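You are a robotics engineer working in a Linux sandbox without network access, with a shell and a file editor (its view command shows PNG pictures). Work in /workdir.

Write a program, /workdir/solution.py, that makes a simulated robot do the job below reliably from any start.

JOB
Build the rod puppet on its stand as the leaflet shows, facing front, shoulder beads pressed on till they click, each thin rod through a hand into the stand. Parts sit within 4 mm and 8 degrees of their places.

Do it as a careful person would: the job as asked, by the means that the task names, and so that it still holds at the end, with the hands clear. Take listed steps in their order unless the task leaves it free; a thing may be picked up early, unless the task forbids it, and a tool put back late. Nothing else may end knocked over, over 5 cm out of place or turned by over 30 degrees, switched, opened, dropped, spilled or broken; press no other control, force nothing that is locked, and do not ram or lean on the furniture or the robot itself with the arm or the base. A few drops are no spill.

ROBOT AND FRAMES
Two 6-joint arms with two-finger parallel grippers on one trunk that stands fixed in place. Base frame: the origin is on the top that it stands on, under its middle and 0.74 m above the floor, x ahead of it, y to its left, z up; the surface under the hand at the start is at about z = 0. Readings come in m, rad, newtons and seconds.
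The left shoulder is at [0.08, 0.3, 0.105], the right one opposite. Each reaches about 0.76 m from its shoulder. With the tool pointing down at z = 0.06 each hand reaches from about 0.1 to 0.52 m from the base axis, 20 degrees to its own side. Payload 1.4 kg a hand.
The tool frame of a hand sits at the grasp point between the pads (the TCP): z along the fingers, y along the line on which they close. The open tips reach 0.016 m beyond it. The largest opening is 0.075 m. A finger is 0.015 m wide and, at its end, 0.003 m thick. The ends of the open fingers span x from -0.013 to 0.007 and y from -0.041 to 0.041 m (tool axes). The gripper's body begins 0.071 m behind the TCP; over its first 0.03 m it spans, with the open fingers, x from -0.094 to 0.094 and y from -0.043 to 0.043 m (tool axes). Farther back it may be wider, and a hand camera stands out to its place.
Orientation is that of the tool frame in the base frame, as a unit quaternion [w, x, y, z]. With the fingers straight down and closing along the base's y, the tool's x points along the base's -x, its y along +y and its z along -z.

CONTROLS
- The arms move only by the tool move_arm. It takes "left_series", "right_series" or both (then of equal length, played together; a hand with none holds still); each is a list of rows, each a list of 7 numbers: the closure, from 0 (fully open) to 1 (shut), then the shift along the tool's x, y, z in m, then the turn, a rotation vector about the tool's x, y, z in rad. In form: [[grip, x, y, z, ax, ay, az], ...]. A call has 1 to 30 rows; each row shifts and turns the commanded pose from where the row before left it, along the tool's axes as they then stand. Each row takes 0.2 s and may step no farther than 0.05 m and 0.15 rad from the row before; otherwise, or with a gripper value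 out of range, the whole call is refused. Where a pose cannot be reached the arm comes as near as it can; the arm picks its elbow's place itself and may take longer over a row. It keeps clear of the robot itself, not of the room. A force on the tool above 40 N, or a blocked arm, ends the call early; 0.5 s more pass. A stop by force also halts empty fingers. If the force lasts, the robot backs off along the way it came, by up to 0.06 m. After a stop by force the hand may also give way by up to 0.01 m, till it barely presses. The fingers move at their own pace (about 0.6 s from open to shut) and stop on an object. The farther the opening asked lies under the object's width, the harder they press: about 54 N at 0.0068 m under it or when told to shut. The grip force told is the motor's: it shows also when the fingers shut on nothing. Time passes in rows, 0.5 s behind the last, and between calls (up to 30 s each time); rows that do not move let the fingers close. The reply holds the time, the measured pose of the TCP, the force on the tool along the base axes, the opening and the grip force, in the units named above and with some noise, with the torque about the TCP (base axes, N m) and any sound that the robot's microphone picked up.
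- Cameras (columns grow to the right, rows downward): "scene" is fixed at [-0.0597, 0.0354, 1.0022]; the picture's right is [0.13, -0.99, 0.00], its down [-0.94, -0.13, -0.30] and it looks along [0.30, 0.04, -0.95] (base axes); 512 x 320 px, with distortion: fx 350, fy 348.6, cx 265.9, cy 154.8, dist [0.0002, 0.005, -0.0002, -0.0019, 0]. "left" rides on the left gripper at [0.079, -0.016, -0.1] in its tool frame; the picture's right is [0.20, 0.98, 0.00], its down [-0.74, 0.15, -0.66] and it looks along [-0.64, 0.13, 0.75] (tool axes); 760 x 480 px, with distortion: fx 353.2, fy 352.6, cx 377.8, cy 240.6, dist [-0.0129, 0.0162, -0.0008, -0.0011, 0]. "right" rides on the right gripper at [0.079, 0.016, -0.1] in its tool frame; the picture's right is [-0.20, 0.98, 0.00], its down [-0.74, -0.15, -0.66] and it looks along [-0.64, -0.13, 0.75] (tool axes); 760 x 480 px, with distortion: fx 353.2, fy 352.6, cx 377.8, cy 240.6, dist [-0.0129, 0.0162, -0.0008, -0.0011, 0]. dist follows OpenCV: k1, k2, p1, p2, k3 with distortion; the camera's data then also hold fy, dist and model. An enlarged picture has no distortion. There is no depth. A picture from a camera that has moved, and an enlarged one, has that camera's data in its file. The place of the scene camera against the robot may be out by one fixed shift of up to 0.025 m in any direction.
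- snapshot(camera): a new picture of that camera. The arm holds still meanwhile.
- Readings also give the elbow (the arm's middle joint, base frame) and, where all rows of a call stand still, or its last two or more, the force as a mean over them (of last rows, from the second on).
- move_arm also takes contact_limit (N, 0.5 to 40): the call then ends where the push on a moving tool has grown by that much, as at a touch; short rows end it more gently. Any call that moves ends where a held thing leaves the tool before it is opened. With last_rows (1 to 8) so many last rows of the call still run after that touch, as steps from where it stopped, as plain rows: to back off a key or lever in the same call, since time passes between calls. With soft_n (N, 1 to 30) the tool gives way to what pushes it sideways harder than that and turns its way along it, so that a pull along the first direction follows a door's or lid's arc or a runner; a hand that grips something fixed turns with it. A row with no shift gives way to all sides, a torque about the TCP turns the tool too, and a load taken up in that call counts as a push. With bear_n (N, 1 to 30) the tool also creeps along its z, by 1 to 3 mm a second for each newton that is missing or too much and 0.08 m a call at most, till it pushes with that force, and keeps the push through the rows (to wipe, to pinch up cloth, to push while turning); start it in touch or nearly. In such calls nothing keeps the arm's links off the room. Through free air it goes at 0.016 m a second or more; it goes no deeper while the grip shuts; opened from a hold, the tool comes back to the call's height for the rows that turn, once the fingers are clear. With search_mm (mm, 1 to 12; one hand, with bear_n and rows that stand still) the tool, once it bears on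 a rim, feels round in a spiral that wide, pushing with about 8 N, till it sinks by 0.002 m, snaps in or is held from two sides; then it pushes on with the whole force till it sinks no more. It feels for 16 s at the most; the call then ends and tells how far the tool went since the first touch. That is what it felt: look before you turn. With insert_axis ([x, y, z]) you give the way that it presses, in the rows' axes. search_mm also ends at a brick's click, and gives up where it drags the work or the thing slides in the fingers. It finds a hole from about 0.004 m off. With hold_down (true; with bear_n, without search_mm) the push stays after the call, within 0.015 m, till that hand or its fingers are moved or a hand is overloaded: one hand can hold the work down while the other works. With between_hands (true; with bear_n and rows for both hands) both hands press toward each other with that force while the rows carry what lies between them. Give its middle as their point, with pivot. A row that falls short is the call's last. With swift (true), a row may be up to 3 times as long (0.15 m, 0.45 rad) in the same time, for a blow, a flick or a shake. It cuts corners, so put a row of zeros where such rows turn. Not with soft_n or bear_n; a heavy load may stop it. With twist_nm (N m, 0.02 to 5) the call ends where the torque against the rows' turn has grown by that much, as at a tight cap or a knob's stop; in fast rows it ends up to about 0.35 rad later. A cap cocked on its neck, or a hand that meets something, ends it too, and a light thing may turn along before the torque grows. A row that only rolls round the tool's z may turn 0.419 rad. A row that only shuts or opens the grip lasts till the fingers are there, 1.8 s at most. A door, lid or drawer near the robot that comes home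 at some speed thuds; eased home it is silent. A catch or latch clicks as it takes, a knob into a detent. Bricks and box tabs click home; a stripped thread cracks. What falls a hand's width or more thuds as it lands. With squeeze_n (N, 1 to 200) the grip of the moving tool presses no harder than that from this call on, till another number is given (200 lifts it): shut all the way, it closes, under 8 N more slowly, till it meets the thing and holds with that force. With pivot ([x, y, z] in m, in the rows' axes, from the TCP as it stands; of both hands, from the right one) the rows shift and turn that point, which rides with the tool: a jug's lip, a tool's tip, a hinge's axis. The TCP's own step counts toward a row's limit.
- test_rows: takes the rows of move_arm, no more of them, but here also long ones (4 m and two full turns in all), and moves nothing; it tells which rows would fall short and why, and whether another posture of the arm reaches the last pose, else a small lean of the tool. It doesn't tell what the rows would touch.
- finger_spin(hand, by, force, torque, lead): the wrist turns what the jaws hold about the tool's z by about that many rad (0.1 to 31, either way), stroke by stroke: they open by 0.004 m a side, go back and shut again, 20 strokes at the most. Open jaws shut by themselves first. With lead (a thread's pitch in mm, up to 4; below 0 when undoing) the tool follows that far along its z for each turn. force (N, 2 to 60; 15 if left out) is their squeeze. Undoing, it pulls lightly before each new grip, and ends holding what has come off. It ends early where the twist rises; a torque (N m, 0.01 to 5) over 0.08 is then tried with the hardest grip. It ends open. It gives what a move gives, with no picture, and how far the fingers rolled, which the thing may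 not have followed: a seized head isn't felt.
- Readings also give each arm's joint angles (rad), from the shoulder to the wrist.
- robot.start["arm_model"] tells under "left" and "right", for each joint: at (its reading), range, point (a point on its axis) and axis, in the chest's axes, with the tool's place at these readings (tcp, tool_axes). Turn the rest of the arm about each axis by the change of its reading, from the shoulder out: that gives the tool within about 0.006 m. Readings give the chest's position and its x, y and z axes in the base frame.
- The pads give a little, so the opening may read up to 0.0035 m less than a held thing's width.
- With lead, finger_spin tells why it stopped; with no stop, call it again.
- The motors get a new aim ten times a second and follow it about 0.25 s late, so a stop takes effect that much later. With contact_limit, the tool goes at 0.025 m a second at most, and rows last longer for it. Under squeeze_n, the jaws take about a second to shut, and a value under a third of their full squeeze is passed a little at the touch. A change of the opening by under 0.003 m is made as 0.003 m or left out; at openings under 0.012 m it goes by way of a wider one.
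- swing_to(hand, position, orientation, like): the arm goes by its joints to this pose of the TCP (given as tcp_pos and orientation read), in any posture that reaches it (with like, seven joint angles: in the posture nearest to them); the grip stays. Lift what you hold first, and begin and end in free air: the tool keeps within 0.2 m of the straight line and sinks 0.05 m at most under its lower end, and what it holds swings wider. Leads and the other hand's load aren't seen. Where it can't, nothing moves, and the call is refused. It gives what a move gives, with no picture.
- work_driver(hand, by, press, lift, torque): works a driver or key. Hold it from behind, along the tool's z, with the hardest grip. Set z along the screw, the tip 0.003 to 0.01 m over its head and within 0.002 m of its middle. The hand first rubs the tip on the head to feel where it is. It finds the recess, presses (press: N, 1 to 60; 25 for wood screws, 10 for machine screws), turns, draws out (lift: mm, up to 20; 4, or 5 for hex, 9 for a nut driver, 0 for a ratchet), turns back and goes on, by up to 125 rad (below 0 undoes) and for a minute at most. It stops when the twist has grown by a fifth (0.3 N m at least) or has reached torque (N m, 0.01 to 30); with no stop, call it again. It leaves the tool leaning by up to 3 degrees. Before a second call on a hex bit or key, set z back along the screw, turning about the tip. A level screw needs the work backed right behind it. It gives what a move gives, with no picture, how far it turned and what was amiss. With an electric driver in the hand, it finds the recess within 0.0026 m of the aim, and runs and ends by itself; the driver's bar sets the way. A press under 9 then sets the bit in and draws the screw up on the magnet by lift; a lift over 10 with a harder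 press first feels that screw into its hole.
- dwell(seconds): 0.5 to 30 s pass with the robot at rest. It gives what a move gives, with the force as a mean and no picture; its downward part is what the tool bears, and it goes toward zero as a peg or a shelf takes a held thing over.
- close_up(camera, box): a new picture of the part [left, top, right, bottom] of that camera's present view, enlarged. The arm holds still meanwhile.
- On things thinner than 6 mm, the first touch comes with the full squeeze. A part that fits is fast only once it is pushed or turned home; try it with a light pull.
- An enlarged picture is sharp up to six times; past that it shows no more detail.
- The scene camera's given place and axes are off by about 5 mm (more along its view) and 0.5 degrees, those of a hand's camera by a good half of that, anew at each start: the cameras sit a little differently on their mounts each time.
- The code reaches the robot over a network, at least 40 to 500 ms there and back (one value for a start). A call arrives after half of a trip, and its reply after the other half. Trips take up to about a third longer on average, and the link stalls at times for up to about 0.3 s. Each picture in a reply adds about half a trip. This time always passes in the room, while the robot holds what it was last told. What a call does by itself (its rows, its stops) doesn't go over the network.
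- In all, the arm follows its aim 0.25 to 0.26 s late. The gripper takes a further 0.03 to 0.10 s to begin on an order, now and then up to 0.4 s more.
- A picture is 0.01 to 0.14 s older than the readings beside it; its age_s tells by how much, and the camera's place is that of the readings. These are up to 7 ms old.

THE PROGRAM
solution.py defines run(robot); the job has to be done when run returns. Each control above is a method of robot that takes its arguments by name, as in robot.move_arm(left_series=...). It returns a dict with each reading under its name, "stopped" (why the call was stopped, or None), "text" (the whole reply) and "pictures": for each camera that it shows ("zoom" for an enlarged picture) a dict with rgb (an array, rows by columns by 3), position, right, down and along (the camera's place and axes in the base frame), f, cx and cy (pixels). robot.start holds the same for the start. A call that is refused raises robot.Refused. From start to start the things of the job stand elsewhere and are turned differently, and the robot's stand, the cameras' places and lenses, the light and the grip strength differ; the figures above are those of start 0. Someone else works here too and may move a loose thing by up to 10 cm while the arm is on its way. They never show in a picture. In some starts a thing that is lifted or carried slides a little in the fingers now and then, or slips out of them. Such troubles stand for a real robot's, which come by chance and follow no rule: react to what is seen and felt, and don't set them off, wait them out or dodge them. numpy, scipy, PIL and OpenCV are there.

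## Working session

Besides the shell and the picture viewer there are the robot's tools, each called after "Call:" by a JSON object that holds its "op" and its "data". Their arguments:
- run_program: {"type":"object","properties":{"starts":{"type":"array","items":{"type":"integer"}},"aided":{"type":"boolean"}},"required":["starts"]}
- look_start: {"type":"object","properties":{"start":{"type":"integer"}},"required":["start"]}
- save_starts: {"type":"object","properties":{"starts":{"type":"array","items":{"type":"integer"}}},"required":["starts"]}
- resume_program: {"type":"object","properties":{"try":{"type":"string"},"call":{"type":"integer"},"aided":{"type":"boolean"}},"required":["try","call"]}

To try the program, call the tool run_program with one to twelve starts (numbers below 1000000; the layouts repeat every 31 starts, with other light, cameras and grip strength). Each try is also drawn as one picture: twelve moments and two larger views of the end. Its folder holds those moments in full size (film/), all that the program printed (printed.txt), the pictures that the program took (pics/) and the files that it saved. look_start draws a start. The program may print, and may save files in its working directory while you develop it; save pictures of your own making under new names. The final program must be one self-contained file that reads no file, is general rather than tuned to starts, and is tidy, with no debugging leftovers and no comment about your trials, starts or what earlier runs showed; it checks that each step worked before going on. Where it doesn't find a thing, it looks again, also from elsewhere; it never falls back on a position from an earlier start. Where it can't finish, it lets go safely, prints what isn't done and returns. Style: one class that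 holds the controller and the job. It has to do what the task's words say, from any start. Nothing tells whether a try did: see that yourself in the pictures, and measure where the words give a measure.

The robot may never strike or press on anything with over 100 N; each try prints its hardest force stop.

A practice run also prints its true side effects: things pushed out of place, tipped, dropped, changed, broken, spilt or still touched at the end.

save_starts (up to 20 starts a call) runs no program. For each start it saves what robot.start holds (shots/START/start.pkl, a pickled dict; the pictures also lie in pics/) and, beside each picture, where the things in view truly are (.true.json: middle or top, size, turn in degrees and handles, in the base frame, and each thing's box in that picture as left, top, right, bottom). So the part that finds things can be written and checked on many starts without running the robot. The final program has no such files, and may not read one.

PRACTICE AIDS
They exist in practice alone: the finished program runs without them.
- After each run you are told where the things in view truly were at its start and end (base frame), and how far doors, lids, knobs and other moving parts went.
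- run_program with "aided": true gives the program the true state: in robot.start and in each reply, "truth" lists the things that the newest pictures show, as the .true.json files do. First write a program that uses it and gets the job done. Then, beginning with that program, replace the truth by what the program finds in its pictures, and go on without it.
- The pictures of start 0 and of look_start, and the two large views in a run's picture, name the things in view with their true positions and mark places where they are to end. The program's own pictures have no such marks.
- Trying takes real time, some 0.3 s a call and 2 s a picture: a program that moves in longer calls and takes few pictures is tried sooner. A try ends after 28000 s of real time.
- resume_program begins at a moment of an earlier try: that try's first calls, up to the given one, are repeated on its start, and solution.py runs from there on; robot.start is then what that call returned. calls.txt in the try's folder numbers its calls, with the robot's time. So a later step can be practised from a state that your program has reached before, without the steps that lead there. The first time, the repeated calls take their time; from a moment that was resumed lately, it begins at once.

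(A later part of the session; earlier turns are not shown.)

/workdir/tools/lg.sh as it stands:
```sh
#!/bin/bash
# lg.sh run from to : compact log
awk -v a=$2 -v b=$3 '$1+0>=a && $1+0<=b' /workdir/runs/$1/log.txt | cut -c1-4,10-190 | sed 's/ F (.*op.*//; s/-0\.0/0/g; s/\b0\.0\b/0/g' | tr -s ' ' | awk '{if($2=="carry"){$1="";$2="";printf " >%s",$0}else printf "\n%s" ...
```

```bash
cd /workdir; ls runs/017_start3 runs/017_start3/film | tr '\n' ' '; ls runs/017_start3/pics | tail -4;  ls runs/016_start3/pics | tail -4; cat runs/017_start3/printed.txt | cut -c1-300; grep -l stand shots/*/pics/*.true.json | head -2; tools/lg.sh 017_start3 558 730 | cut -c1-330 | awk '!(($2=="fit") && seen[$1]++)' | grep -v "fit r thin\|plan\|picked"
```

```text
runs/017_start3: calls.txt film film.png fits log.txt ov pics plays.pkl printed.txt solution.py state_a_blue_arm.pkl state_a_collar.pkl state_a_crown.pkl state_a_first_bead.pkl state_a_first_thin_rod.pkl state_a_head.pkl state_a_main_rod.pkl state_a_red_arm.pkl state_a_sash.pkl state_a_second_bead.pkl state_a_second_thin_rod.pkl state_a_skirt.pkl state_a_torso.pkl state_f_torso.pkl  runs/017_start3/film: 00_0s.png 01_51s.png 02_126s.png 03_200s.png 04_301s.png 05_439s.png 06_578s.png 07_758s.png 08_902s.png 09_1087s.png 10_1226s.png 11_1423s.png 771_zoom.json
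771_zoom.png
772_zoom.json
772_zoom.png
370_zoom.json
370_zoom.png
371_zoom.json
371_zoom.png
done

 558 fit lr head s73/387 d(0.4 -0.4 0.1) r(-0.5 0 0.1) crown s83/323 d(-0.3 -0.1 -0.3) r(-0.2 0.1 0)
 558 home crown True (-0.7 -0.2 -0.4) yaw -110.2
 558 === STEP f torso cpu 125
 560 fit rs sash s41/398 d(0 0.2 0) r(-0.8 0.4 0) torso s54/247 d(-0.4 -0.3 0.6) r(0.3 0.4 0.3)
 560 home torso True (-0.5 -0.7 0.7) yaw -1.1
 560 === STEP a first thin rod cpu 126
 568 fit l thin rod s64/80 d(-1.7 2.4 0.4) r(0.1 0.1 0)
 572 fit l thin rod s85/88 d(-0.4 0.1 0) r(0 0 0)
 579 fit l thin rod s75/81 d(-0.6 1.2 0) r(0.3 0.1 0)
 586 fit srr red arm s72/309 d(-0.1 -0.1 0.1) r(-0.6 -1.8 -1.6)
 586 measured (-1.7 -6.0 19.5) tilt (-0.6 -0.5) (-1.9 0.6) > 8.0 (1.5 -0.2 9.0)
 592 fit srr red arm s73/490 d(-0.3 0.2 0.1) r(-0.2 -1.9 0.4)
 592 measured (0.8 1.5 9.7) tilt (-2.1 0.7) (-1.9 0.3) > 3.0 (0.3 0.2 4.1) > -2.0 (0.4 0.2 -1.4) > -4.9 (0.1 0.2 -4.3) > 0 (0.4 1.2 -0.2) > 0 (0.4 1.3 -0.8) > 0 (0.8 0.8 -0.4) > 0 (1.1 1.5 0.2) > 0 (-0.1 0.5 -1.3) > 0 (0.6 0.7 -0.2)
 606 fit rsr stand s60/484 d(0.1 -0.1 0.2) r(0.1 -0.2 0) thin rod s78/122 d(2.7 1.6 -2.1) r(0.9 -0.8 0)
 606 measured (1.6 0.8 5.5) tilt (0 -0.2) (-0.2 -0.1) > 3.0 (1.6 1.7 3.5) > 3.0 (1.1 0.8 3.8) > 3.0 (0.9 1.0 2.1) > 3.0 (0.6 0.4 2.4) > -2.0 (2.4 -1.3 0.8) > -2.7 (1.8 -1.6 -0.1) > -3.6 (1.1 -0.8 -1.7) > -5.2 (0.9 -0.9 -4.7) > 0 (1.0 -1.7 0.8) > 0 (1.2 -1.1 4.0)
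 616 let go
 623 fit lrr red arm s62/346 d(-0.1 0.2 0) r(-0.5 -0.9 -1.9) thin rod s67/214 d(1.2 -0.5 0.1) r(-1.2 1.1 0)
 623 home first thin rod True (4.0 2.3 -0.4) yaw -110.2
 623 === STEP a second thin rod cpu 140
 649 fit sll blue arm s59/437 d(0.2 -0.5 -0.1) r(-0.1 -1.0 -1.5)
 649 measured (5.0 4.5 20.9) tilt (-0.6 0.5) (-0.9 0.1) > 8.0 (0.7 -2.0 9.6)
 654 fit lrl blue arm s56/556 d(0.3 -0.1 -0.2) r(-0.3 -0.7 0.1)
 654 measured (0.6 -1.2 8.5) tilt (-0.4 -0.5) (-0.7 0.4) > 3.0 (1.4 -1.4 -1.0) > 3.0 (1.6 -1.5 3.3) > 3.0 (0.5 -0.5 3.0) > 3.0 (0.3 -0.4 3.0) > -2.0 (0.6 -0.3 -1.9) > -5.4 (0 0.1 -6.5) > 0 (-0.5 -0.2 2.2) > 0 (-0.1 0.3 1.7) > 0 (-0.6 0.2 1.6) > 0 (-0.3 0.5 0) > 0 (-0.7 0 1.0) > 0 (-0.6 0.4 -0.5)
 671 fit lll stand s64/388 d(-0.1 0 0) r(-0.3 0.1 0.2) thin rod s69/156 d(-1.0 -1.6 0.8) r(-0.9 0.5 0)
 671 measured (-1.2 0.1 8.3) tilt (-0.4 0.6) (0.1 0.3) > 3.0 (-1.3 1.5 4.1) > 3.0 (-0.7 0.9 4.8) > 3.0 (-0.8 0.7 4.2) > 3.0 (-0.6 0.6 4.3) > -2.0 (-0.9 0.3 2.3) > -2.0 (-1.0 0.5 1.3) > -2.2 (-1.0 0.6 1.2) > 7.0 (0 0.8 6.9)
 683 fit lsl stand s62/434 d(0.1 0 0.1) r(-0.1 0 -0.1) thin rod s63/100 d(-2.5 -1.6 -1.2) r(-0.4 -0.3 0)
 683 measured (-1.0 1.4 6.8) tilt (-1.9 -0.7) (-0.1 0.1) > 3.0 (-1.8 1.7 3.1) > 3.0 (-1.4 1.1 3.0) > 3.0 (-1.2 1.4 3.6) > 3.0 (-0.7 0.7 2.6) > -2.0 (-0.3 -0.4 -0.8) > -4.3 (0.6 0.3 -1.5) > -5.0 (0.4 0.4 -2.2) > 7.0 (1.2 0.9 8.4)
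 696 fit lsrl stand s61/515 d(0 0 0.1) r(-0.1 0 0) thin rod s74/169 d(1.3 -1.4 0.3) r(0 0 0)
 696 measured (2.1 0.5 9.0) tilt (-0.2 -0.2) (0 0.1) > 3.0 (0.8 -1.0 3.2) > 3.0 (0.6 -0.1 3.4) > -2.0 (-0.1 -0.4 -0.8) > -4.3 (-0.1 -0.7 -1.0) > -4.5 (1.4 0.2 -1.1) > 7.0 (0.8 0.1 7.5)
 707 fit lsrl stand s59/496 d(0 0.1 0.2) r(0 -0.2 -0.1) thin rod s80/165 d(1.2 -0.5 -2.2) r(-0.1 0 0)
 707 measured (2.3 -1.0 6.0) tilt (-0.2 -0.2) (-0.2 0) > 3.0 (0.8 -0.6 4.5) > 3.0 (0.3 -0.7 3.8) > 3.0 (0.9 -0.7 4.3) > 3.0 (0.3 -0.4 3.3) > -2.0 (0.1 -1.0 0.1) > -3.4 (0.9 0.7 -2.4) > -5.9 (1.1 0.2 -2.8) > -6.3 (1.7 -0.9 -4.4) > 0 (0.6 -0.7 0.8) > 0 (0 -0.7 1.4)
 717 let go
 722 fit rl blue arm s73/369 d(-0.3 0.2 0.1) r(-0.7 -0.7 -1.5) thin rod s83/176 d(0.3 0.1 -0.2) r(-0.5 -0.3 0)
 722 home second thin rod True (-0.2 1.2 0) yaw -40.5
```

```bash
cd /workdir && wc -l src/*.py tools/*.py && cat src/a_geometry.py src/b_parts.py
```

```text
   270 src/a_geometry.py
   129 src/b_parts.py
   209 src/c_fitting.py
   112 src/d_table.py
   101 src/e_finding.py
   134 src/f_arm.py
   144 src/g_planning.py
   117 src/h_choosing.py
   887 src/k_job.py
    12 tools/col.py
    10 tools/cover.py
    94 tools/dev.py
     6 tools/ds.py
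    44 tools/dv.py
     9 tools/ed.py
    11 tools/errm.py
    15 tools/fits.py
     4 tools/ga.py
    58 tools/lib.py
    61 tools/loc.py
    12 tools/mont.py
    54 tools/pfit.py
    55 tools/pfit2.py
    26 tools/prep.py
    14 tools/pv.py
    33 tools/ref.py
    27 tools/replay.py
    16 tools/shades.py
    26 tools/tfind.py
    15 tools/tplan.py
    27 tools/tplan2.py
    15 tools/zf.py
  2747 total
"""Builds the rod puppet. Lengths are in mm and angles in rad; a pose is a 4 x 4 matrix."""
import contextlib
import functools
import itertools
from types import SimpleNamespace as Record

import cv2
import numpy as np
from scipy import ndimage
from scipy.optimize import least_squares
from scipy.spatial import ConvexHull
from scipy.spatial.transform import Rotation

UP = np.array([0.0, 0.0, 1.0])


# ---------------------------------------------------------------- poses and cameras

def pose(turn=None, place=(0, 0, 0)):
    result = np.eye(4)
    if turn is not None:
        result[:3, :3] = turn
    result[:3, 3] = place
    return result


def rotation(vector):
    return Rotation.from_rotvec(vector).as_matrix()


def shift(place):
    return pose(None, place)


def upright(x, y, yaw, z=0.0):
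    return pose(rotation(UP * yaw), (x, y, z))


def yaw_of(frame):
    return np.arctan2(frame[1, 0], frame[0, 0])


def invert(frame):
    return np.linalg.inv(frame)


def apply(frame, points):
    return np.asarray(points, float) @ frame[:3, :3].T + frame[:3, 3]


def to_step(frame):
    """A pose as its shift and its rotation vector."""
    return np.r_[frame[:3, 3], Rotation.from_matrix(frame[:3, :3]).as_rotvec()]


def from_step(step):
    return pose(rotation(step[3:]), step[:3])


def length(vectors):
    return np.linalg.norm(vectors, axis=-1)


def unit(vectors):
    vectors = np.asarray(vectors, float)
    return vectors / np.maximum(length(vectors), 1e-12)[..., None]


def swing(start, end):
    """The least rotation that takes one direction to another."""
    axis = np.cross(unit(start), unit(end))
    return rotation(unit(axis) * np.arctan2(length(axis), unit(start) @ unit(end)))


def project(view, points):
    local = (np.asarray(points, float) - view.pose[:3, 3]) @ view.pose[:3, :3]
    return view.f * local[..., :2] / np.maximum(local[..., 2:], 1.0) + view.centre


def sight_lines(view, pixels):
    flat = (np.asarray(pixels, float) - view.centre) / view.f
    return unit(np.concatenate([flat, np.ones_like(flat[..., :1])], -1)) @ view.pose[:3, :3].T


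def on_level(view, pixels, height=0.0):
    """Where the pixels' lines of sight meet a level plane."""
    lines = sight_lines(view, pixels)
    return view.pose[:3, 3] + lines * (height - view.pose[2, 3]) / np.minimum(lines[..., 2:], -1e-3)


def inside(view, pixels, border=2):
    return np.all((pixels >= border) & (pixels <= np.array(view.size) - 1 - border), -1)


def sample(image, pixels):
    return cv2.remap(image, np.ascontiguousarray(pixels, np.float32), None, cv2.INTER_LINEAR,
                     borderMode=cv2.BORDER_REPLICATE)


def pinhole(picture):
    """A picture of the robot's as a view without distortion."""
    rgb, f = picture["rgb"], picture["f"]
    centre = np.array([picture["cx"], picture["cy"]])
    if "dist" in picture:
        lens = np.array([[f, 0, centre[0]], [0, picture["fy"], centre[1]], [0, 0, 1]])
        ideal = np.array([[f, 0, centre[0]], [0, f, centre[1]], [0, 0, 1]])
        warp = cv2.initUndistortRectifyMap(lens, np.array(picture["dist"], float), None, ideal,
                                           rgb.shape[1::-1], cv2.CV_32FC1)
        rgb = cv2.remap(rgb, *warp, cv2.INTER_CUBIC, borderMode=cv2.BORDER_REPLICATE)
    axes = Rotation.from_matrix(np.c_[picture["right"], picture["down"], picture["along"]]).as_matrix()
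    return Record(rgb=cv2.GaussianBlur(rgb, (0, 0), 0.6), f=f, centre=centre, size=rgb.shape[1::-1],
                  pose=pose(axes, 1000 * np.asarray(picture["position"])))


# ---------------------------------------------------------------- shapes

TABLE, WOOD, GOLD, RED, GREEN, BLUE, WHITE, BLACK, BROWN, BATIK, GREY, BORE = range(12)
NOTHING = -1


def lathe(profile, at=(0, 0, 0), axis=UP):
    """A turned surface as cones. Profile rows: radius, height, colour up to the next row."""
    axis, cones = unit(axis), []
    for (r0, h0, colour), (r1, h1, *_) in zip(profile, profile[1:]):
        if h1 < h0:
            r0, h0, r1, h1 = r1, h1, r0, h0
        cones.append([*(np.array(at) + h0 * axis), *axis, max(h1 - h0, 1e-4), r0, r1, colour])
    return cones


def limb(start, end, r0, r1, bands):
    """A tapering stick. Bands: how far along it each colour begins."""
    axis = np.subtract(end, start)
    rows = [(r0 + far / length(axis) * (r1 - r0), far, colour) for far, colour in [*bands, (length(axis), None)]]
    return lathe(rows, start, axis)


def ball(at, radius, colour):
    angles = np.linspace(0, np.pi, 7)
    return lathe([(radius * np.sin(a), -radius * np.cos(a), colour) for a in angles], at)


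def block(corners, colour):
    """A convex solid, with its faces' planes and its edges."""
    corners = np.array(corners, float)
    hull = ConvexHull(corners)
    edges = [np.intersect1d(hull.simplices[i], hull.simplices[j])
             for i, neighbours in enumerate(hull.neighbors) for j in neighbours
             if j > i and hull.equations[i, :3] @ hull.equations[j, :3] < 0.999]
    return Record(corners=corners, planes=np.unique(hull.equations.round(5), axis=0),
                  edges=corners[np.array(edges)], colour=colour)


def box(xs, ys, zs, colour):
    return block(list(itertools.product(xs, ys, zs)), colour)


def shape(cones=(), blocks=()):
    cones = np.array(cones, float).reshape(-1, 10)
    base, axis, height, r0, r1 = cones[:, :3], cones[:, 3:6], cones[:, 6], cones[:, 7], cones[:, 8]
    rims = np.unique(np.r_[np.c_[base, axis, r0], np.c_[base + axis * height[:, None], axis, r1]].round(3), axis=0)
    points = np.concatenate([rims[:, :3], *(b.corners for b in blocks)])
    radii = np.r_[rims[:, 6], np.zeros(len(points) - len(rims))]
    middle = (points.min(0) + points.max(0)) / 2
    return Record(base=base, axis=axis, height=height, r0=r0, slope=(r1 - r0) / height,
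                  colour=cones[:, 9].astype(int), rims=rims[rims[:, 6] > 0.5], blocks=list(blocks),
                  middle=middle, radius=(length(points - middle) + radii).max())


def hit_shape(form, eye, lines):
    """Depth and colour at which lines from one eye first meet a shape, all in its own frame."""
    depth, colour = np.full(len(lines), np.inf), np.full(len(lines), NOTHING)
    if len(form.base):
        offset = eye - form.base
        level, climb = (offset * form.axis).sum(1), lines @ form.axis.T
        radius = form.r0 + form.slope * level
        a = 1 - climb ** 2 * (1 + form.slope ** 2)
        b = lines @ offset.T - climb * (level + form.slope * radius)
        c = (offset ** 2).sum(1) - level ** 2 - radius ** 2
        with np.errstate(invalid="ignore", divide="ignore"):
            root = np.sqrt(b * b - a * c)
            depths = np.stack([(-b - root) / a, (-b + root) / a])
            along = level + depths * climb
            depths = np.where((depths > 0) & (along >= 0) & (along <= form.height), depths, np.inf).min(0)
        depth = depths.min(1)
        colour = np.where(np.isfinite(depth), form.colour[depths.argmin(1)], NOTHING)
    for solid in form.blocks:
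        rate = lines @ solid.planes[:, :3].T + 1e-12
        crossing = -(solid.planes[:, :3] @ eye + solid.planes[:, 3]) / rate
        enter, leave = np.where(rate < 0, crossing, -np.inf).max(1), np.where(rate > 0, crossing, np.inf).min(1)
        hit = (enter > 0) & (enter < leave) & (enter < depth)
        depth[hit], colour[hit] = enter[hit], solid.colour
    return depth, colour


def hit_things(things, eye, lines):
    """Depth, colour and index of the thing that each line from the eye meets first."""
    depth = np.full(len(lines), np.inf)
    colour, index = np.full(len(lines), NOTHING), np.full(len(lines), -1)
    for k, thing in enumerate(things):
        towards = apply(thing.pose, thing.shape.middle) - eye
        near = np.flatnonzero(towards @ towards - np.maximum(lines @ towards, 0) ** 2 < thing.shape.radius ** 2)
        if len(near):
            found, paint = hit_shape(thing.shape, apply(invert(thing.pose), eye), lines[near] @ thing.pose[:3, :3])
            first = found < depth[near]
            depth[near[first]], colour[near[first]], index[near[first]] = found[first], paint[first], k
    return depth, colour, index


def gap_to_shape(form, points):
    """Distance from points in a shape's frame to the shape, its cones taken as solid."""
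    gap = np.full(len(points), np.inf)
    if len(form.base):
        level = points @ form.axis.T - (form.base * form.axis).sum(1)
        square = (points ** 2).sum(1)[:, None] - 2 * points @ form.base.T + (form.base ** 2).sum(1)
        radial = np.sqrt(np.maximum(square - level ** 2, 0))
        within = np.clip(level, 0, form.height)
        capped = np.hypot(np.maximum(radial - form.r0 - form.slope * within, 0), level - within)
        foot = np.clip((level + form.slope * (radial - form.r0)) / (1 + form.slope ** 2), 0, form.height)
        gap = np.minimum(capped, np.hypot(radial - form.r0 - form.slope * foot, level - foot)).min(1)
    for solid in form.blocks:
        gap = np.minimum(gap, (points @ solid.planes[:, :3].T + solid.planes[:, 3]).max(1))
    return gap


def line_points(form, eye, spacing):
    """Points and tangents along the rims, edges and side outlines of a shape, in its own frame."""
    points, tangents = [], []
    for rim in form.rims:
        across = swing(UP, rim[3:6])[:, :2].T
        angles = np.linspace(0, 2 * np.pi, int(np.clip(2 * np.pi * rim[6] / spacing, 12, 72)), endpoint=False)
        points.append(rim[:3] + rim[6] * np.c_[np.cos(angles), np.sin(angles)] @ across)
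        tangents.append(np.c_[-np.sin(angles), np.cos(angles)] @ across)
    straight = [edge for solid in form.blocks for edge in solid.edges]
    creases = len(straight)
    for base, axis, height, r0, slope in zip(form.base, form.axis, form.height, form.r0, form.slope):
        level = (eye - base) @ axis
        out = eye - base - level * axis
        cosine = (r0 + slope * level) / max(length(out), 1e-6)
        if abs(cosine) < 1 and height > 0.3 * spacing:
            ahead, aside = unit(out), np.cross(axis, unit(out))
            for sine in np.sqrt(1 - cosine ** 2) * np.array([-1, 1]):
                spoke = cosine * ahead + sine * aside
                straight.append((base + r0 * spoke, base + height * axis + (r0 + slope * height) * spoke))
    sharp = [np.zeros(len(p), bool) for p in points]
    for k, (start, end) in enumerate(straight):
        count = int(np.clip(round(length(end - start) / spacing), 1, 40))
        points.append(start + np.outer((np.arange(count) + 0.5) / count, end - start))
        tangents.append(np.tile(unit(end - start), (count, 1)))
        sharp.append(np.full(count, k < creases))
    return np.concatenate(points), np.concatenate(tangents), np.concatenate(sharp)


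def visible_edges(thing, view, others):
    """The edges of a thing that a view should show: points, normals and the colours on their two sides."""
    eye = view.pose[:3, 3]
    spacing = max(1.2, 2.5 * length(apply(thing.pose, thing.shape.middle) - eye) / view.f)
    points, tangents, sharp = line_points(thing.shape, apply(invert(thing.pose), eye), spacing)
    points, tangents = apply(thing.pose, points), tangents @ thing.pose[:3, :3].T
    shown = inside(view, project(view, points), 4)
    points, tangents, sharp = points[shown], tangents[shown], sharp[shown]
    normals = unit(np.cross(points - eye, tangents))
    lines = unit(np.r_[points - 0.03 * normals, points + 0.03 * normals] - eye)
    depth, colour, index = (a.reshape(2, -1) for a in hit_things([thing, *others], eye, lines))
    behind = np.minimum(depth - length(points - eye), 1e3)
    own = ((index == 0) & (behind < 3)).any(0)
    open_to_view = (behind > np.where(index == 0, -3, -0.3)).all(0)
    marked = (colour[0] != colour[1]) | (np.abs(behind[0] - behind[1]) > 6) | (sharp & (np.abs(behind) < 0.3).all(0))
    keep = own & open_to_view & marked
    return Record(points=points[keep], normals=normals[keep], colours=colour[:, keep])
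# ---------------------------------------------------------------- the things of the job

# Each colour's shades: redness, blueness and brightness (see tones), then their deviations.
SHADES = {
    TABLE: [(0.01, 0.00, -0.07, 0.05, 0.05, 0.24)],
    WOOD: [(-0.16, -0.03, 0.53, 0.04, 0.04, 0.20), (-0.19, -0.12, 0.54, 0.05, 0.15, 0.20),
           (-0.09, -0.16, -0.02, 0.05, 0.10, 0.25), (-0.08, -0.32, -0.1, 0.05, 0.08, 0.25)],
    GOLD: [(0.08, -0.74, -0.19, 0.05, 0.08, 0.22), (-0.02, -0.59, 0.03, 0.05, 0.09, 0.19),
           (-0.10, -0.51, 0.34, 0.04, 0.07, 0.20), (-0.16, -0.33, 0.65, 0.06, 0.11, 0.24)],
    RED: [(0.66, -0.09, -0.99, 0.10, 0.12, 0.28), (0.50, 0.10, -0.57, 0.11, 0.10, 0.22),
          (0.30, 0.25, 0.01, 0.11, 0.05, 0.22)],
    GREEN: [(-0.49, -0.21, -0.80, 0.11, 0.07, 0.19), (-0.71, -0.05, -0.05, 0.09, 0.09, 0.30)],
    BLUE: [(-0.23, 0.42, -0.74, 0.09, 0.11, 0.29), (-0.47, 0.58, -0.37, 0.07, 0.06, 0.38)],
    WHITE: [(-0.20, 0.08, 0.18, 0.05, 0.05, 0.28), (-0.26, 0.16, 0.69, 0.04, 0.05, 0.22)],
    BLACK: [(-0.09, 0.11, -1.08, 0.10, 0.09, 0.28)],
    BROWN: [(0.06, -0.08, -0.63, 0.04, 0.05, 0.24), (-0.03, 0.03, -0.27, 0.05, 0.06, 0.19),
            (0.12, -0.15, -1.15, 0.07, 0.10, 0.25)],
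    BATIK: [(0.15, -0.22, -0.93, 0.04, 0.07, 0.18), (0.05, -0.08, -0.75, 0.06, 0.07, 0.18),
            (-0.21, 0.12, 0.12, 0.05, 0.05, 0.21), (-0.08, 0.02, -0.27, 0.04, 0.05, 0.18)],
    GREY: [(-0.29, 0.25, -0.15, 0.06, 0.08, 0.40), (-0.15, 0.10, -0.7, 0.07, 0.09, 0.30)],
    BORE: [(-0.12, 0.06, -1.20, 0.11, 0.30, 0.48), (-0.86, -0.18, -0.95, 0.06, 0.08, 0.35),
           (0.12, -0.05, -1.6, 0.08, 0.12, 0.30)],
}

# Each thing's origin is at the foot of its axis; z is up and x is its front.
STAND_TOP = 26
SOCKET_FLOOR = 6
HAND_HOLES = {"red arm": (46, -41, STAND_TOP), "blue arm": (46, 41, STAND_TOP)}
ROD_HOLES = {"main rod": (-5, -75, SOCKET_FLOOR), "first thin rod": (-5, 0, SOCKET_FLOOR),
             "second thin rod": (-5, 70, SOCKET_FLOOR)}
POSTS = {arm: (-12, 40 * side, 72) for arm, side in (("red arm", -1), ("blue arm", 1))}
SHOULDERS = {arm: (0, 29 * side, 32) for arm, side in (("red arm", -1), ("blue arm", 1))}
HAND_RING = np.array([45.6, 10.1, -36.4])


def disc(radius, at, colour):
    return lathe([(radius, 0.02, colour), (0, 0.02)], at)


def puppet_arm(side, cuff):
    shoulder, elbow, hand = (0, 14.0 * side, 2.9), (-2.5, 17.1 * side, -36.0), HAND_RING * [1, side, 1] - 9.5 * UP
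    return shape(lathe([(3.3, 0, GOLD), (7.7, 0, GOLD), (7.8, 11.6, GOLD), (6.8, 13.2, GOLD), (3.3, 13.2, BORE), (3.3, 0)])
                 + limb((0, 7 * side, 8.3), shoulder, 4.2, 5.7, [(0, WHITE)]) + ball(shoulder, 5.8, WHITE)
                 + limb(shoulder, elbow, 5.2, 4.0, [(0, WHITE), (13.9, cuff), (23.7, WHITE)]) + ball(elbow, 4.6, WHITE)
                 + limb(elbow, (40, 10.9 * side, -41.9), 4.4, 3.0, [(0, WHITE), (21.0, cuff), (37.5, WHITE)])
                 + lathe([(3.6, 0, WHITE), (5.9, 0, WHITE), (6.8, 1.6, WHITE), (6.8, 7.5, WHITE), (5.5, 9.8, WHITE),
                          (3.6, 9.4, WHITE), (3.6, 0)], hand)
                 + ball((52.8, 10.0 * side, -41.4), 4.3, WHITE))


SHAPES = {
    "stand": shape(
        disc(6.3, (0, 0, STAND_TOP), BORE) + [c for at in HAND_HOLES.values() for c in disc(2.8, at, BORE)],
        [box((-45, 68), (-70, 70), (0, STAND_TOP), BROWN),
         box((-11.5, 11.5), (70, 92), (0, 3), GREY), box((-11.5, 11.5), (-92, -70), (0, 3), GREY)]),
    "leaflet": shape([], [block([(x, y, z) for x, z in ((0, 0), (-186, 266), (-194, 266), (-194, 0)) for y in (-210, 210)], NOTHING)]),
    "rod holder": shape([], [box((-35, 35), (-110, 110), (0, 26), WOOD)]),
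    "arm holder": shape(
        [c for x, y, z in POSTS.values() for c in lathe([(7.5, 15, WOOD), (7.5, z, WOOD), (2.4, z, WOOD), (2.4, 84, WOOD), (0, 84)], (x, y, 0))],
        [box((-30, 30), (-85, 85), (0, 15.1), WOOD)]),
    "main rod": shape(lathe([(0, 0, WOOD), (4.5, 0, WOOD), (6, 2.7, WOOD), (6, 187.3, WOOD), (4.5, 190, WOOD), (0, 190)])),
    "thin rod": shape(lathe([(0, 0, WOOD), (1.5, 0, WOOD), (2.5, 2, WOOD), (2.5, 110, BROWN), (6.0, 112.5, BROWN), (6.0, 124.2, BROWN),
                             (3.1, 128, BROWN), (0, 128)])),
    "skirt": shape(lathe([(6.3, 0, WOOD), (27.0, 0, BATIK), (22.9, 39, BATIK), (17.6, 78, WOOD), (6.3, 78, BORE), (6.3, 0)])),
    "sash": shape(lathe([(7.3, 0, RED), (18.0, 0, RED), (19.7, 1.6, RED), (19.9, 2.7, GOLD), (20, 4.3, RED),
                         (20, 9.7, GOLD), (19.9, 11.3, RED), (19.7, 12.4, RED), (18.0, 14, RED),
                         (7.3, 14, BORE), (6.4, 13, BORE), (6.4, 1, BORE), (7.3, 0)])),
    "torso": shape(
        lathe([(6.3, 0, GREEN), (11, 0, GREEN), (11, 50, GREEN), (6.3, 50, BORE), (6.3, 0)])
        + [c for side in (-1, 1) for c in
           lathe([(12.0, 0, GREEN), (11.9, 9.8, GREEN), (14.4, 30.1, GREEN), (14.3, 42.8, GREEN), (10.5, 49.9, GREEN)], (0, 3.8 * side, 0))
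           + disc(4, (0, 10.4 * side, 49.8), GREEN) + [c for x in (-1, 1) for c in disc(3.6, (5 * x, 8.7 * side, 49.8), GREEN)]
           + limb((0, 16 * side, 26.9), (0, 26 * side, 27.1), 5.0, 5.5, [(0, GREEN)])]
        + [c for at in SHOULDERS.values() for c in
           lathe([(0, -11.0, GOLD), (4.6, -9.3, GOLD), (7.8, -4.0, GOLD), (7.7, 0, GOLD), (3.0, 0, WOOD), (3.0, 19.7, WOOD), (2.0, 21.2, WOOD), (0, 21.5)], at)]),
    "red arm": puppet_arm(-1, RED),
    "blue arm": puppet_arm(1, BLUE),
    "bead": shape(lathe([(0, 0, RED), (5.5, 0, RED), (7.0, 2.1, RED), (7.2, 10.7, RED), (6.4, 11.9, GOLD), (3.2, 15, GOLD), (0, 15)])),
    "collar": shape(lathe([(6.3, 0, BLUE), (17.2, 0, BLUE), (17.0, 9.0, GOLD), (9.3, 12, GOLD), (6.3, 12, BORE), (6.3, 0)])),
    "head": shape(
        lathe([(0, 0, WHITE), (11.9, 0, WHITE), (10.7, 14.0, WHITE), (11, 20)])
        + lathe([(9.2, 14, WHITE), (14.3, 20, WHITE), (16.5, 28, WHITE), (17.0, 38, WHITE), (15.2, 51)], (3.3, 0, 0))
        + [c for side in (-1, 1) for c in
           lathe([(16.4, 47.7, GOLD), (19.4, 54, GOLD), (19.1, 58.9, GOLD), (0, 60.0)], (2.4 * side, 0, 0))]
        + lathe([(5.0, 59, WOOD), (5.0, 69.2, WOOD), (3.7, 72, WOOD), (0, 72)])
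        + lathe([(7.1, 17, BLACK), (14.0, 24, BLACK), (17.7, 34, BLACK), (16.9, 44, BLACK), (15.7, 51)], (-7.6, 0, 0))
        + limb((17.8, 0, 42), (26.2, 0, 31.4), 1.9, 2.5, [(0, WHITE)]) + ball((26.6, 0, 31.0), 2.6, WHITE)
        + limb((-23.0, 0, 32.0), (-30.2, 0, 44.5), 6.5, 4.8, [(0, BLACK)]) + ball((-30.2, 0, 44.7), 4.7, BLACK)
        + limb((-29.6, 0, 44.6), (-24.8, 0, 53.4), 4.5, 2.6, [(0, BLACK)])
        + [c for side in (-1, 1) for c in
           lathe([(0, 25.3, GOLD), (5.7, 31, GOLD), (6.9, 38, GOLD), (6.0, 45, GOLD), (0, 49.0)], (-3.3, 15.2 * side, 0))]),
    "crown": shape(lathe([(0, 0, GOLD), (18.1, 0, GOLD), (18.6, 12.2, GOLD), (15.5, 16.0, RED),
                          (16.2, 22.1, RED), (14.6, 24.5, GOLD), (8.9, 32.1, GOLD), (4.1, 36.0, GOLD), (5.7, 38.0, GOLD), (2.0, 42, GOLD), (0, 42)])),
}
ROUND = {"main rod", "thin rod", "skirt", "sash", "bead", "collar", "crown"}

# The walls, and the back of the table with its tins, as seen from the stand, which is screwed to the table.
SURROUNDINGS = [box((-500, -395), (-1500, 700), (0, 1500), NOTHING), box((-500, 1000), (595, 700), (0, 1500), NOTHING),
                box((-400, -240), (260, 600), (0, 56), NOTHING)]
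LEAFLET_FOOT = (-187, -3, 0)
WORK_LOW, WORK_HIGH = np.array([-320, -580]), np.array([400, 580])


def seated(kind, parent, seat, depth, above=None):
    return Record(kind=kind, parent=parent, seat=np.array(seat, float), depth=depth, above=above or parent)


# The parts in the leaflet's order: what each goes on, where it sits on that, how deep it slides to get there,
# and which part it then lies just above.
STEPS = {
    "main rod": seated("main rod", "stand", (0, 0, SOCKET_FLOOR), 20),
    "skirt": seated("skirt", "main rod", (0, 0, 20), 170, "stand"),
    "sash": seated("sash", "main rod", (0, 0, 98), 92, "skirt"),
    "torso": seated("torso", "main rod", (0, 0, 112), 78, "sash"),
    "red arm": seated("red arm", "torso", SHOULDERS["red arm"], 21.5),
    "blue arm": seated("blue arm", "torso", SHOULDERS["blue arm"], 21.5),
    "first bead": seated("bead", "torso", SHOULDERS["red arm"] + 13.5 * UP, 8, "red arm"),
    "second bead": seated("bead", "torso", SHOULDERS["blue arm"] + 13.5 * UP, 8, "blue arm"),
    "collar": seated("collar", "main rod", (0, 0, 162), 28, "torso"),
    "head": seated("head", "main rod", (0, 0, 174), 16, "collar"),
    "crown": seated("crown", "head", (0, 0, 60), 12),
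    "first thin rod": seated("thin rod", "stand", HAND_HOLES["red arm"] - 20 * UP, 20, "red arm"),
    "second thin rod": seated("thin rod", "stand", HAND_HOLES["blue arm"] - 20 * UP, 20, "blue arm"),
}
HOLDERS = {"rod holder": ROD_HOLES, "arm holder": POSTS}


def thing_at(kind, frame, doubt=None):
    return Record(kind=kind, shape=SHAPES[kind], pose=frame, doubt=doubt, support=0.0, shown=0)
```

```bash
cd /workdir && cat src/f_arm.py src/g_planning.py
```

```text
# ---------------------------------------------------------------- the arms

# Joints, as counted here: azimuth, shoulder, elbow, wrist pitch, wrist yaw, roll.
SIDES = {"left": 1, "right": -1}
JOINT_LOW = np.array([-2.5, -1.53, 0.45, -1.53, -1.53, -2.05])
JOINT_HIGH = np.array([2.5, 2.05, 3.0, 1.53, 1.53, 2.05])
UPPER_ARM, FOREARM, FOREARM_BEND, WRIST = 264.0, 252.24, 0.24017, 74.3
WRIST_TO_TOOL = np.array([44.0, 0.0, 166.0])
STIFFNESS = np.array([80, 80, 80, 10, 10, 10]) * 1e3
FRICTION = np.array([2.8, 8.5, 0.2, 10.2, 9.0, 6.8]) * 1e-3
LOAD_FRICTION = np.array([0, 1.33, 2.5, 6.0, 8.0, 0]) * 1e-3
SAG = np.array([0, 0.5, 0.65, 1.0, 11.0, 0]) * 1e-3
STOPPING_ERROR = np.array([1.4, 1.8, 2.4, 3.0, 2.2, 2.2]) * 1e-3
WIDEST = 75.0
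FINGERTIP = np.array([6.5, 1.5, 16.0])
PAD = np.array([1.0, 0.0, 9.0])
# Sections through a finger: z, least x, thickness. Its edge on the camera's side is at x = 7.5.
FINGER = np.array([(16, -6, 3.4), (-10, -28, 7.2), (-17, -35, 8.5), (-41, -62, 18), (-56, -95, 24), (-68, -95, 24)])


def arm_base(side):
    return np.array([60.0, 300.0 * SIDES[side], 105.0])


def joint_turn(angles, axis, then=(0, 0, 0)):
    """Poses that turn by the angles about x, y or z and then step along the turned axes."""
    frames = np.tile(np.eye(4), (*np.shape(angles), 1, 1))
    i, j = (axis + 1) % 3, (axis + 2) % 3
    frames[..., i, i] = frames[..., j, j] = np.cos(angles)
    frames[..., j, i], frames[..., i, j] = np.sin(angles), -np.sin(angles)
    frames[..., :3, 3] = frames[..., :3, :3] @ np.asarray(then, float)
    return frames


def link_frames(side, joints):
    """Frames at the elbow, at the forearm's end, at the wrist's middle and at the tool."""
    q = np.moveaxis(joints, -1, 0)
    elbow = shift(arm_base(side)) @ joint_turn(q[0], 2, (20, 0, 0)) @ joint_turn(q[1], 1, UPPER_ARM * UP)
    forearm = elbow @ joint_turn(q[2] - FOREARM_BEND, 1, FOREARM * UP)
    wrist = forearm @ joint_turn(q[3] + FOREARM_BEND, 1, WRIST * UP)
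    return elbow, forearm, wrist, wrist @ joint_turn(-q[4], 0) @ joint_turn(q[5], 2, WRIST_TO_TOOL)


def solve_joints(side, tools):
    """The joint angles for tool poses; not a number where they are out of reach."""
    wrist = tools[..., :3, 3] - tools[..., :3, :3] @ WRIST_TO_TOOL - arm_base(side)
    azimuth = np.arctan2(wrist[..., 1], wrist[..., 0])
    turn = joint_turn(-azimuth, 2) @ tools
    slant = np.arctan2(turn[..., 0, 2], turn[..., 2, 2]) % (2 * np.pi)
    out, up = length(wrist[..., :2]) - 20 - WRIST * np.sin(slant), wrist[..., 2] - WRIST * np.cos(slant)
    with np.errstate(invalid="ignore"):
        bend = np.arccos((out ** 2 + up ** 2 - UPPER_ARM ** 2 - FOREARM ** 2) / (2 * UPPER_ARM * FOREARM))
    shoulder = np.arctan2(out, up) - np.arctan2(FOREARM * np.sin(bend), UPPER_ARM + FOREARM * np.cos(bend))
    return np.stack([azimuth, shoulder, bend + FOREARM_BEND, slant - shoulder - bend - FOREARM_BEND,
                     np.arcsin(np.clip(turn[..., 1, 2], -1, 1)), np.arctan2(turn[..., 1, 0], turn[..., 1, 1])], -1)


def joint_room(joints):
    """How far the tightest joint is from its limit."""
    return np.nan_to_num(np.minimum(joints - JOINT_LOW, JOINT_HIGH - joints), nan=-1).min(-1)


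def tool_at(arm, joints):
    """Where the tool truly is, on the table's map, when the joints read so."""
    return arm.footing @ link_frames(arm.side, joints + arm.offsets)[3]


def joints_for(arm, tools):
    return solve_joints(arm.side, invert(arm.footing) @ tools) - arm.offsets


def point_slopes(arm, joints, point):
    """How a point of the tool shifts and turns, along the map's axes, as each joint turns: a column to a joint."""
    frames = tool_at(arm, joints + 1e-5 * np.eye(7, 6)) @ shift(point)
    turns = Rotation.from_matrix(frames[:6, :3, :3] @ frames[6, :3, :3].T).as_rotvec()
    return np.c_[frames[:6, :3, 3] - frames[6, :3, 3], turns].T / 1e-5


def joint_lags(arm, joints):
    """How far each joint's command must lead it: in the mean, and more than that in the direction of its motion."""
    frames = link_frames(arm.side, joints + 1e-5 * np.eye(7, 6))
    energy = 2 * frames[0][:, 2, 3] + frames[1][:, 2, 3] + 1.3 * (frames[3] @ [-40, 0, -120, 1])[:, 2]
    load = (energy[6] - energy[:6]) * 1e3
    return arm.bias - SAG * load, FRICTION + LOAD_FRICTION * np.abs(load)


def sparing_change(arm, change, point):
    """A change of the joints that does much the same for a point of the tool, but leaves some of them stuck."""
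    slopes = point_slopes(arm, arm.joints + change, point) * np.c_[[1, 1, 0.5, 60, 60, 40]]
    sets = np.array(list(itertools.product([0, 1], repeat=6)))
    options = np.linalg.pinv(slopes * sets[:, None]) @ slopes @ change
    errors = length((options - change) @ slopes.T) ** 2 + sets @ (length(slopes.T) * STOPPING_ERROR) ** 2
    return options[errors.argmin()]


def calibrate(arm):
    """Fits an arm's footing, joint offsets and camera mount to its located views. Gives the weighted errors."""
    spread = np.r_[15, 15, 4, np.full(3, 0.02), np.full(6, 0.05), np.full(3, arm.mount_spread), np.full(3, 0.006)]
    joints, unseen, weights = (np.array(column) for column in zip(*(
        (s.joints, invert(s.pose), np.linalg.cholesky(np.linalg.inv(s.doubt + doubt_of(0.4, 0.12))).T) for s in arm.sightings)))

    def errors(values):
        arm.calibration, actual, foot = values, values * spread, shift(arm_base(arm.side) * [1, 1, 0])
        arm.footing = foot @ from_step(actual[:6]) @ invert(foot)
        arm.offsets, arm.mount = actual[6:12], arm.given_mount @ from_step(actual[12:])
        gaps = unseen @ tool_at(arm, joints) @ arm.mount
        gaps = np.c_[gaps[:, :3, 3], Rotation.from_matrix(gaps[:, :3, :3]).as_rotvec()]
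        return np.r_[(weights @ gaps[..., None]).ravel(), values]

    return errors(least_squares(errors, arm.calibration, loss="soft_l1", f_scale=2, ftol=1e-4).x)


def find_fingertips(views, mount, opening):
    """The camera's mount, shifted so that the open fingers' tips lie where its views show them, or None."""
    view = Record(**{**vars(views[0]), "pose": mount})
    tips = np.array([(FINGERTIP + [0, opening / 2, 0]) * [1, side, 1] for side in (-1, 1)])
    found = []
    for tip in tips:
        ahead = unit(project(view, tip) - project(view, tip - 10 * UP))
        steps = np.arange(-40, 40, 0.25)
        grid = project(view, tip) + steps[:, None, None] * ahead + steps[:, None] * ahead[::-1] * [1, -1]
        redness = np.percentile([sample(v.rgb, grid).astype(float) @ [1, 0, -1] for v in views], 75, axis=0)
        blobs = ndimage.label(redness < (np.percentile(redness[:40], 8) + np.median(redness[-100:])) / 2)[0]
        rows, columns = np.nonzero(blobs == 1 + np.bincount(blobs[0], minlength=2)[1:].argmax())
        if not len(rows):
            return None
        found.append(grid[rows.max(), int(round(columns[rows > rows.max() - 10].mean()))])

    def errors(offset):
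        view.pose = shift(offset) @ mount
        return (project(view, tips) - found).ravel()

    result = least_squares(errors, np.zeros(3))
    return shift(result.x) @ mount if np.abs(result.fun).max() < 2.5 and length(result.x) < 14 else None
# ---------------------------------------------------------------- keeping clear

def beads_along(start, end, radius, count):
    return [(*place, radius) for place in np.linspace(start, end, count)]


# Balls (x, y, z, radius) that cover the links, in the frames that link_frames gives.
LINK_BALLS = [np.array(balls) for balls in (
    beads_along((0, 0, -150), (0, 0, -50), 45, 3) + [(0, 0, 0, 55)],
    beads_along((-45, 0, -215), (-8, 0, -50), 48, 4) + [(0, 0, 0, 48)],
    [(-15, 0, -35, 45), (-25, 0, 0, 48)],
    [ball for y in (-35, -12, 12, 35) for ball in beads_along((-84, y, -78), (-6, y, -78), 18, 4)]
    + beads_along((-44, 0, -115), (-44, 0, -185), 36, 3) + [(-84, 0, -102, 20)] + beads_along((0, 0, -124), (64, 0, -118), 15, 4))]


def finger_balls():
    balls = []
    for z in (14, 10, 5, -1, -8, -16, -25, -35, -46, -58):
        least, thickness = (np.interp(-z, -FINGER[:, 0], column) for column in FINGER.T[1:])
        radius = thickness / 2
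        balls += beads_along((least + radius, radius, z), (7.5 - radius, radius, z), radius, 4 if z > 0 else 6)
    return np.array(balls)


FINGER_BALLS = finger_balls()


def hand_balls(side, opening):
    finger = FINGER_BALLS + [0, opening / 2, 0, 0]
    return np.r_[finger, finger * [1, -1, 1, 1], LINK_BALLS[3], [(87, -17 * SIDES[side], -114, 23)]]


def thing_balls(thing):
    points = line_points(thing.shape, np.array([500.0, 0, 0]), 9)[0]
    return points[np.unique(points // 7, axis=0, return_index=True)[1]]


@functools.lru_cache(64)
def hand_shape(side, opening):
    fingers = [block([(x, way * (opening / 2 + y), z) for z, least, thick in FINGER[first:last] for x in (least, 7.5)
                      for y in (0, thick)], GREY) for way in (-1, 1) for first, last in ((0, 3), (2, 4), (3, 6))]
    camera = -17 * SIDES[side]
    return shape(lathe([(29, -90, GREY), (29, -200, GREY), (0, -200)], (-44, 0, 0))
                 + limb((-16, 0, -125), (85, camera, -120), 9, 9, [(0, GREY)]),
                 [*fingers, box((-96, 7), (-48, 48), (-90, -61), GREY), box((-95, -72), (-20, 20), (-111, -90), GREY),
                  box((76, 100), (camera - 13, camera + 13), (-127, -109), GREY)])


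LINK_SHAPES = [shape([cone for *at, radius in balls for cone in ball(at, radius - 4, GREY)]) for balls in LINK_BALLS[:3]]
TURRET = shape(lathe([(58, 0, GREY), (45, 20, GREY), (58, 110, GREY), (40, 160, GREY), (0, 160)]))
MAST = shape(lathe([(58, 0, GREY), (58, 15, GREY), (35, 60, GREY), (35, 1000)]))


def arm_things(arm, joints, opening):
    """An arm as things that hide, or stand in the way of, others. The last is its hand."""
    frames = link_frames(arm.side, joints + arm.offsets)
    return [Record(shape=form, pose=arm.footing @ frame, berth=12)
            for form, frame in zip([*LINK_SHAPES, hand_shape(arm.side, round(opening))], frames)]


def clearance(centres, radii, things, enough):
    """For each row of balls, the least gap to the things and to the table, counted up to what is enough."""
    gaps = np.minimum((centres[..., 2] - radii).min(1), enough)
    for thing in things:
        sizes = radii + getattr(thing, "berth", 0)
        squares = ((centres - apply(thing.pose, thing.shape.middle)) ** 2).sum(2)
        rows, columns = np.nonzero(squares < (thing.shape.radius + sizes + enough) ** 2)
        if len(rows):
            found = gap_to_shape(thing.shape, apply(invert(thing.pose), centres[rows, columns]))
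            np.minimum.at(gaps, rows, found - sizes[columns])
    return gaps


def too_folded(arm, elbows, centres, balls):
    """For each posture, whether the hand's balls come so near its own upper arm or base that the robot would stop."""
    local = (centres - elbows[:, None, :3, 3]) @ elbows[:, :3, :3]
    local[..., 2] -= np.clip(local[..., 2], -UPPER_ARM, 0)
    outward = centres - apply(arm.footing, arm_base(arm.side) * [1, 1, 0])
    to_plate = length(outward - np.clip(outward, (0, -85, 20), (0, 85, 20))) + np.maximum(balls[:, 2] + 60, 0)
    return (np.min([length(local), length(outward - 75 * UP) - 15, to_plate], 0) - balls[:, 3]).min(1) < 54


def arm_clearance(arm, joints, opening, things, enough, load=(), flare=0.0):
    """The least gap of an arm, and of its load's points (tool frame), in each posture.

    With a flare, the arm counts as thicker by that share of the distance from its fingertips."""
    hand = np.r_[hand_balls(arm.side, 0), np.c_[np.reshape(load, (-1, 3)), np.ones(len(load))]]
    groups, frames = [*LINK_BALLS[:3], hand], arm.footing @ np.array(link_frames(arm.side, joints + arm.offsets))
    centres = [balls[:, :3] @ frame[:, :3, :3].transpose(0, 2, 1) + frame[:, None, :3, 3]
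               for balls, frame in zip(groups, frames)]
    spread = np.outer(opening, np.repeat([0.5, -0.5], len(FINGER_BALLS)))
    centres[3][:, :2 * len(FINGER_BALLS)] += spread[..., None] * frames[3][:, None, :3, 1]
    far = np.r_[np.full(sum(map(len, LINK_BALLS[:3])), 200), length((hand[:, :3] - PAD)[:, ::2]) - 10]
    radii = np.concatenate(groups)[:, 3] + flare * np.maximum(far, 0)
    gaps = clearance(np.concatenate(centres, 1), radii, things, enough)
    return np.where(too_folded(arm, frames[0], centres[3], hand), np.minimum(gaps, -5), gaps)


JOINT_LEVER = np.array([400, 400, 350, 250, 200, 130])


def between(start, end, stride):
    """Postures from just after the start to the end, such that no point moves much more than a stride."""
    count = int(np.ceil(max(length((end - start) * JOINT_LEVER) / stride, 1)))
    return np.linspace(start, end, count + 1)[1:]


def find_way(start, goal, gap_of, wanted=28):
    """Postures that lead from start to goal with a good gap to everything, or None."""
    ends = np.array([start, goal])
    end_gaps = gap_of(ends, wanted)

    def free_steps(a, b):
        path = between(a, b, 12)
        needed = (end_gaps - 3 + 0.12 * length((path[:, None] - ends) * JOINT_LEVER)).min(1)
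        blocked = np.flatnonzero(gap_of(path, wanted) < np.minimum(needed, wanted - 3))
        return (path[:max(blocked[0] - 1, 0)], False) if len(blocked) else (path, True)

    def grow(tree, towards):
        branch = min(tree, key=lambda branch: length((branch[-1] - towards) * JOINT_LEVER))
        steps, arrived = free_steps(branch[-1], towards)
        if len(steps):
            tree.append([*branch, steps[-1]])
        return len(steps), arrived

    if free_steps(start, goal)[1]:
        return [goal]
    chance, trees, ways = np.random.default_rng(0), ([[start]], [[goal]]), []
    for turn in range(600):
        near = ends[turn % 2] + chance.random() ** 2 * (ends[1 - turn % 2] - ends[turn % 2])
        near = near + (chance.normal(size=6) * 70 - [0, 90, 30, 0, 0, 0]) / JOINT_LEVER * chance.uniform(0.3, 1 + turn / 200)
        if grow(trees[turn % 2], np.clip(near, JOINT_LOW + 0.06, JOINT_HIGH - 0.06))[0]:
            if grow(trees[1 - turn % 2], trees[turn % 2][-1][-1])[1]:
                ways.append(trees[0][-1] + trees[1][-1][-2::-1])
        if len(ways) >= 3:
            break
    if not ways:
        return None
    way = min(ways, key=lambda way: length(np.diff(way, axis=0) * JOINT_LEVER).sum())
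    short = [start]
    while len(way) > 1:
        way = way[next(k for k in range(len(way) - 1, 0, -1) if k == 1 or free_steps(way[0], way[k])[1]):]
        short.append(way[0])
    return short[1:]
```

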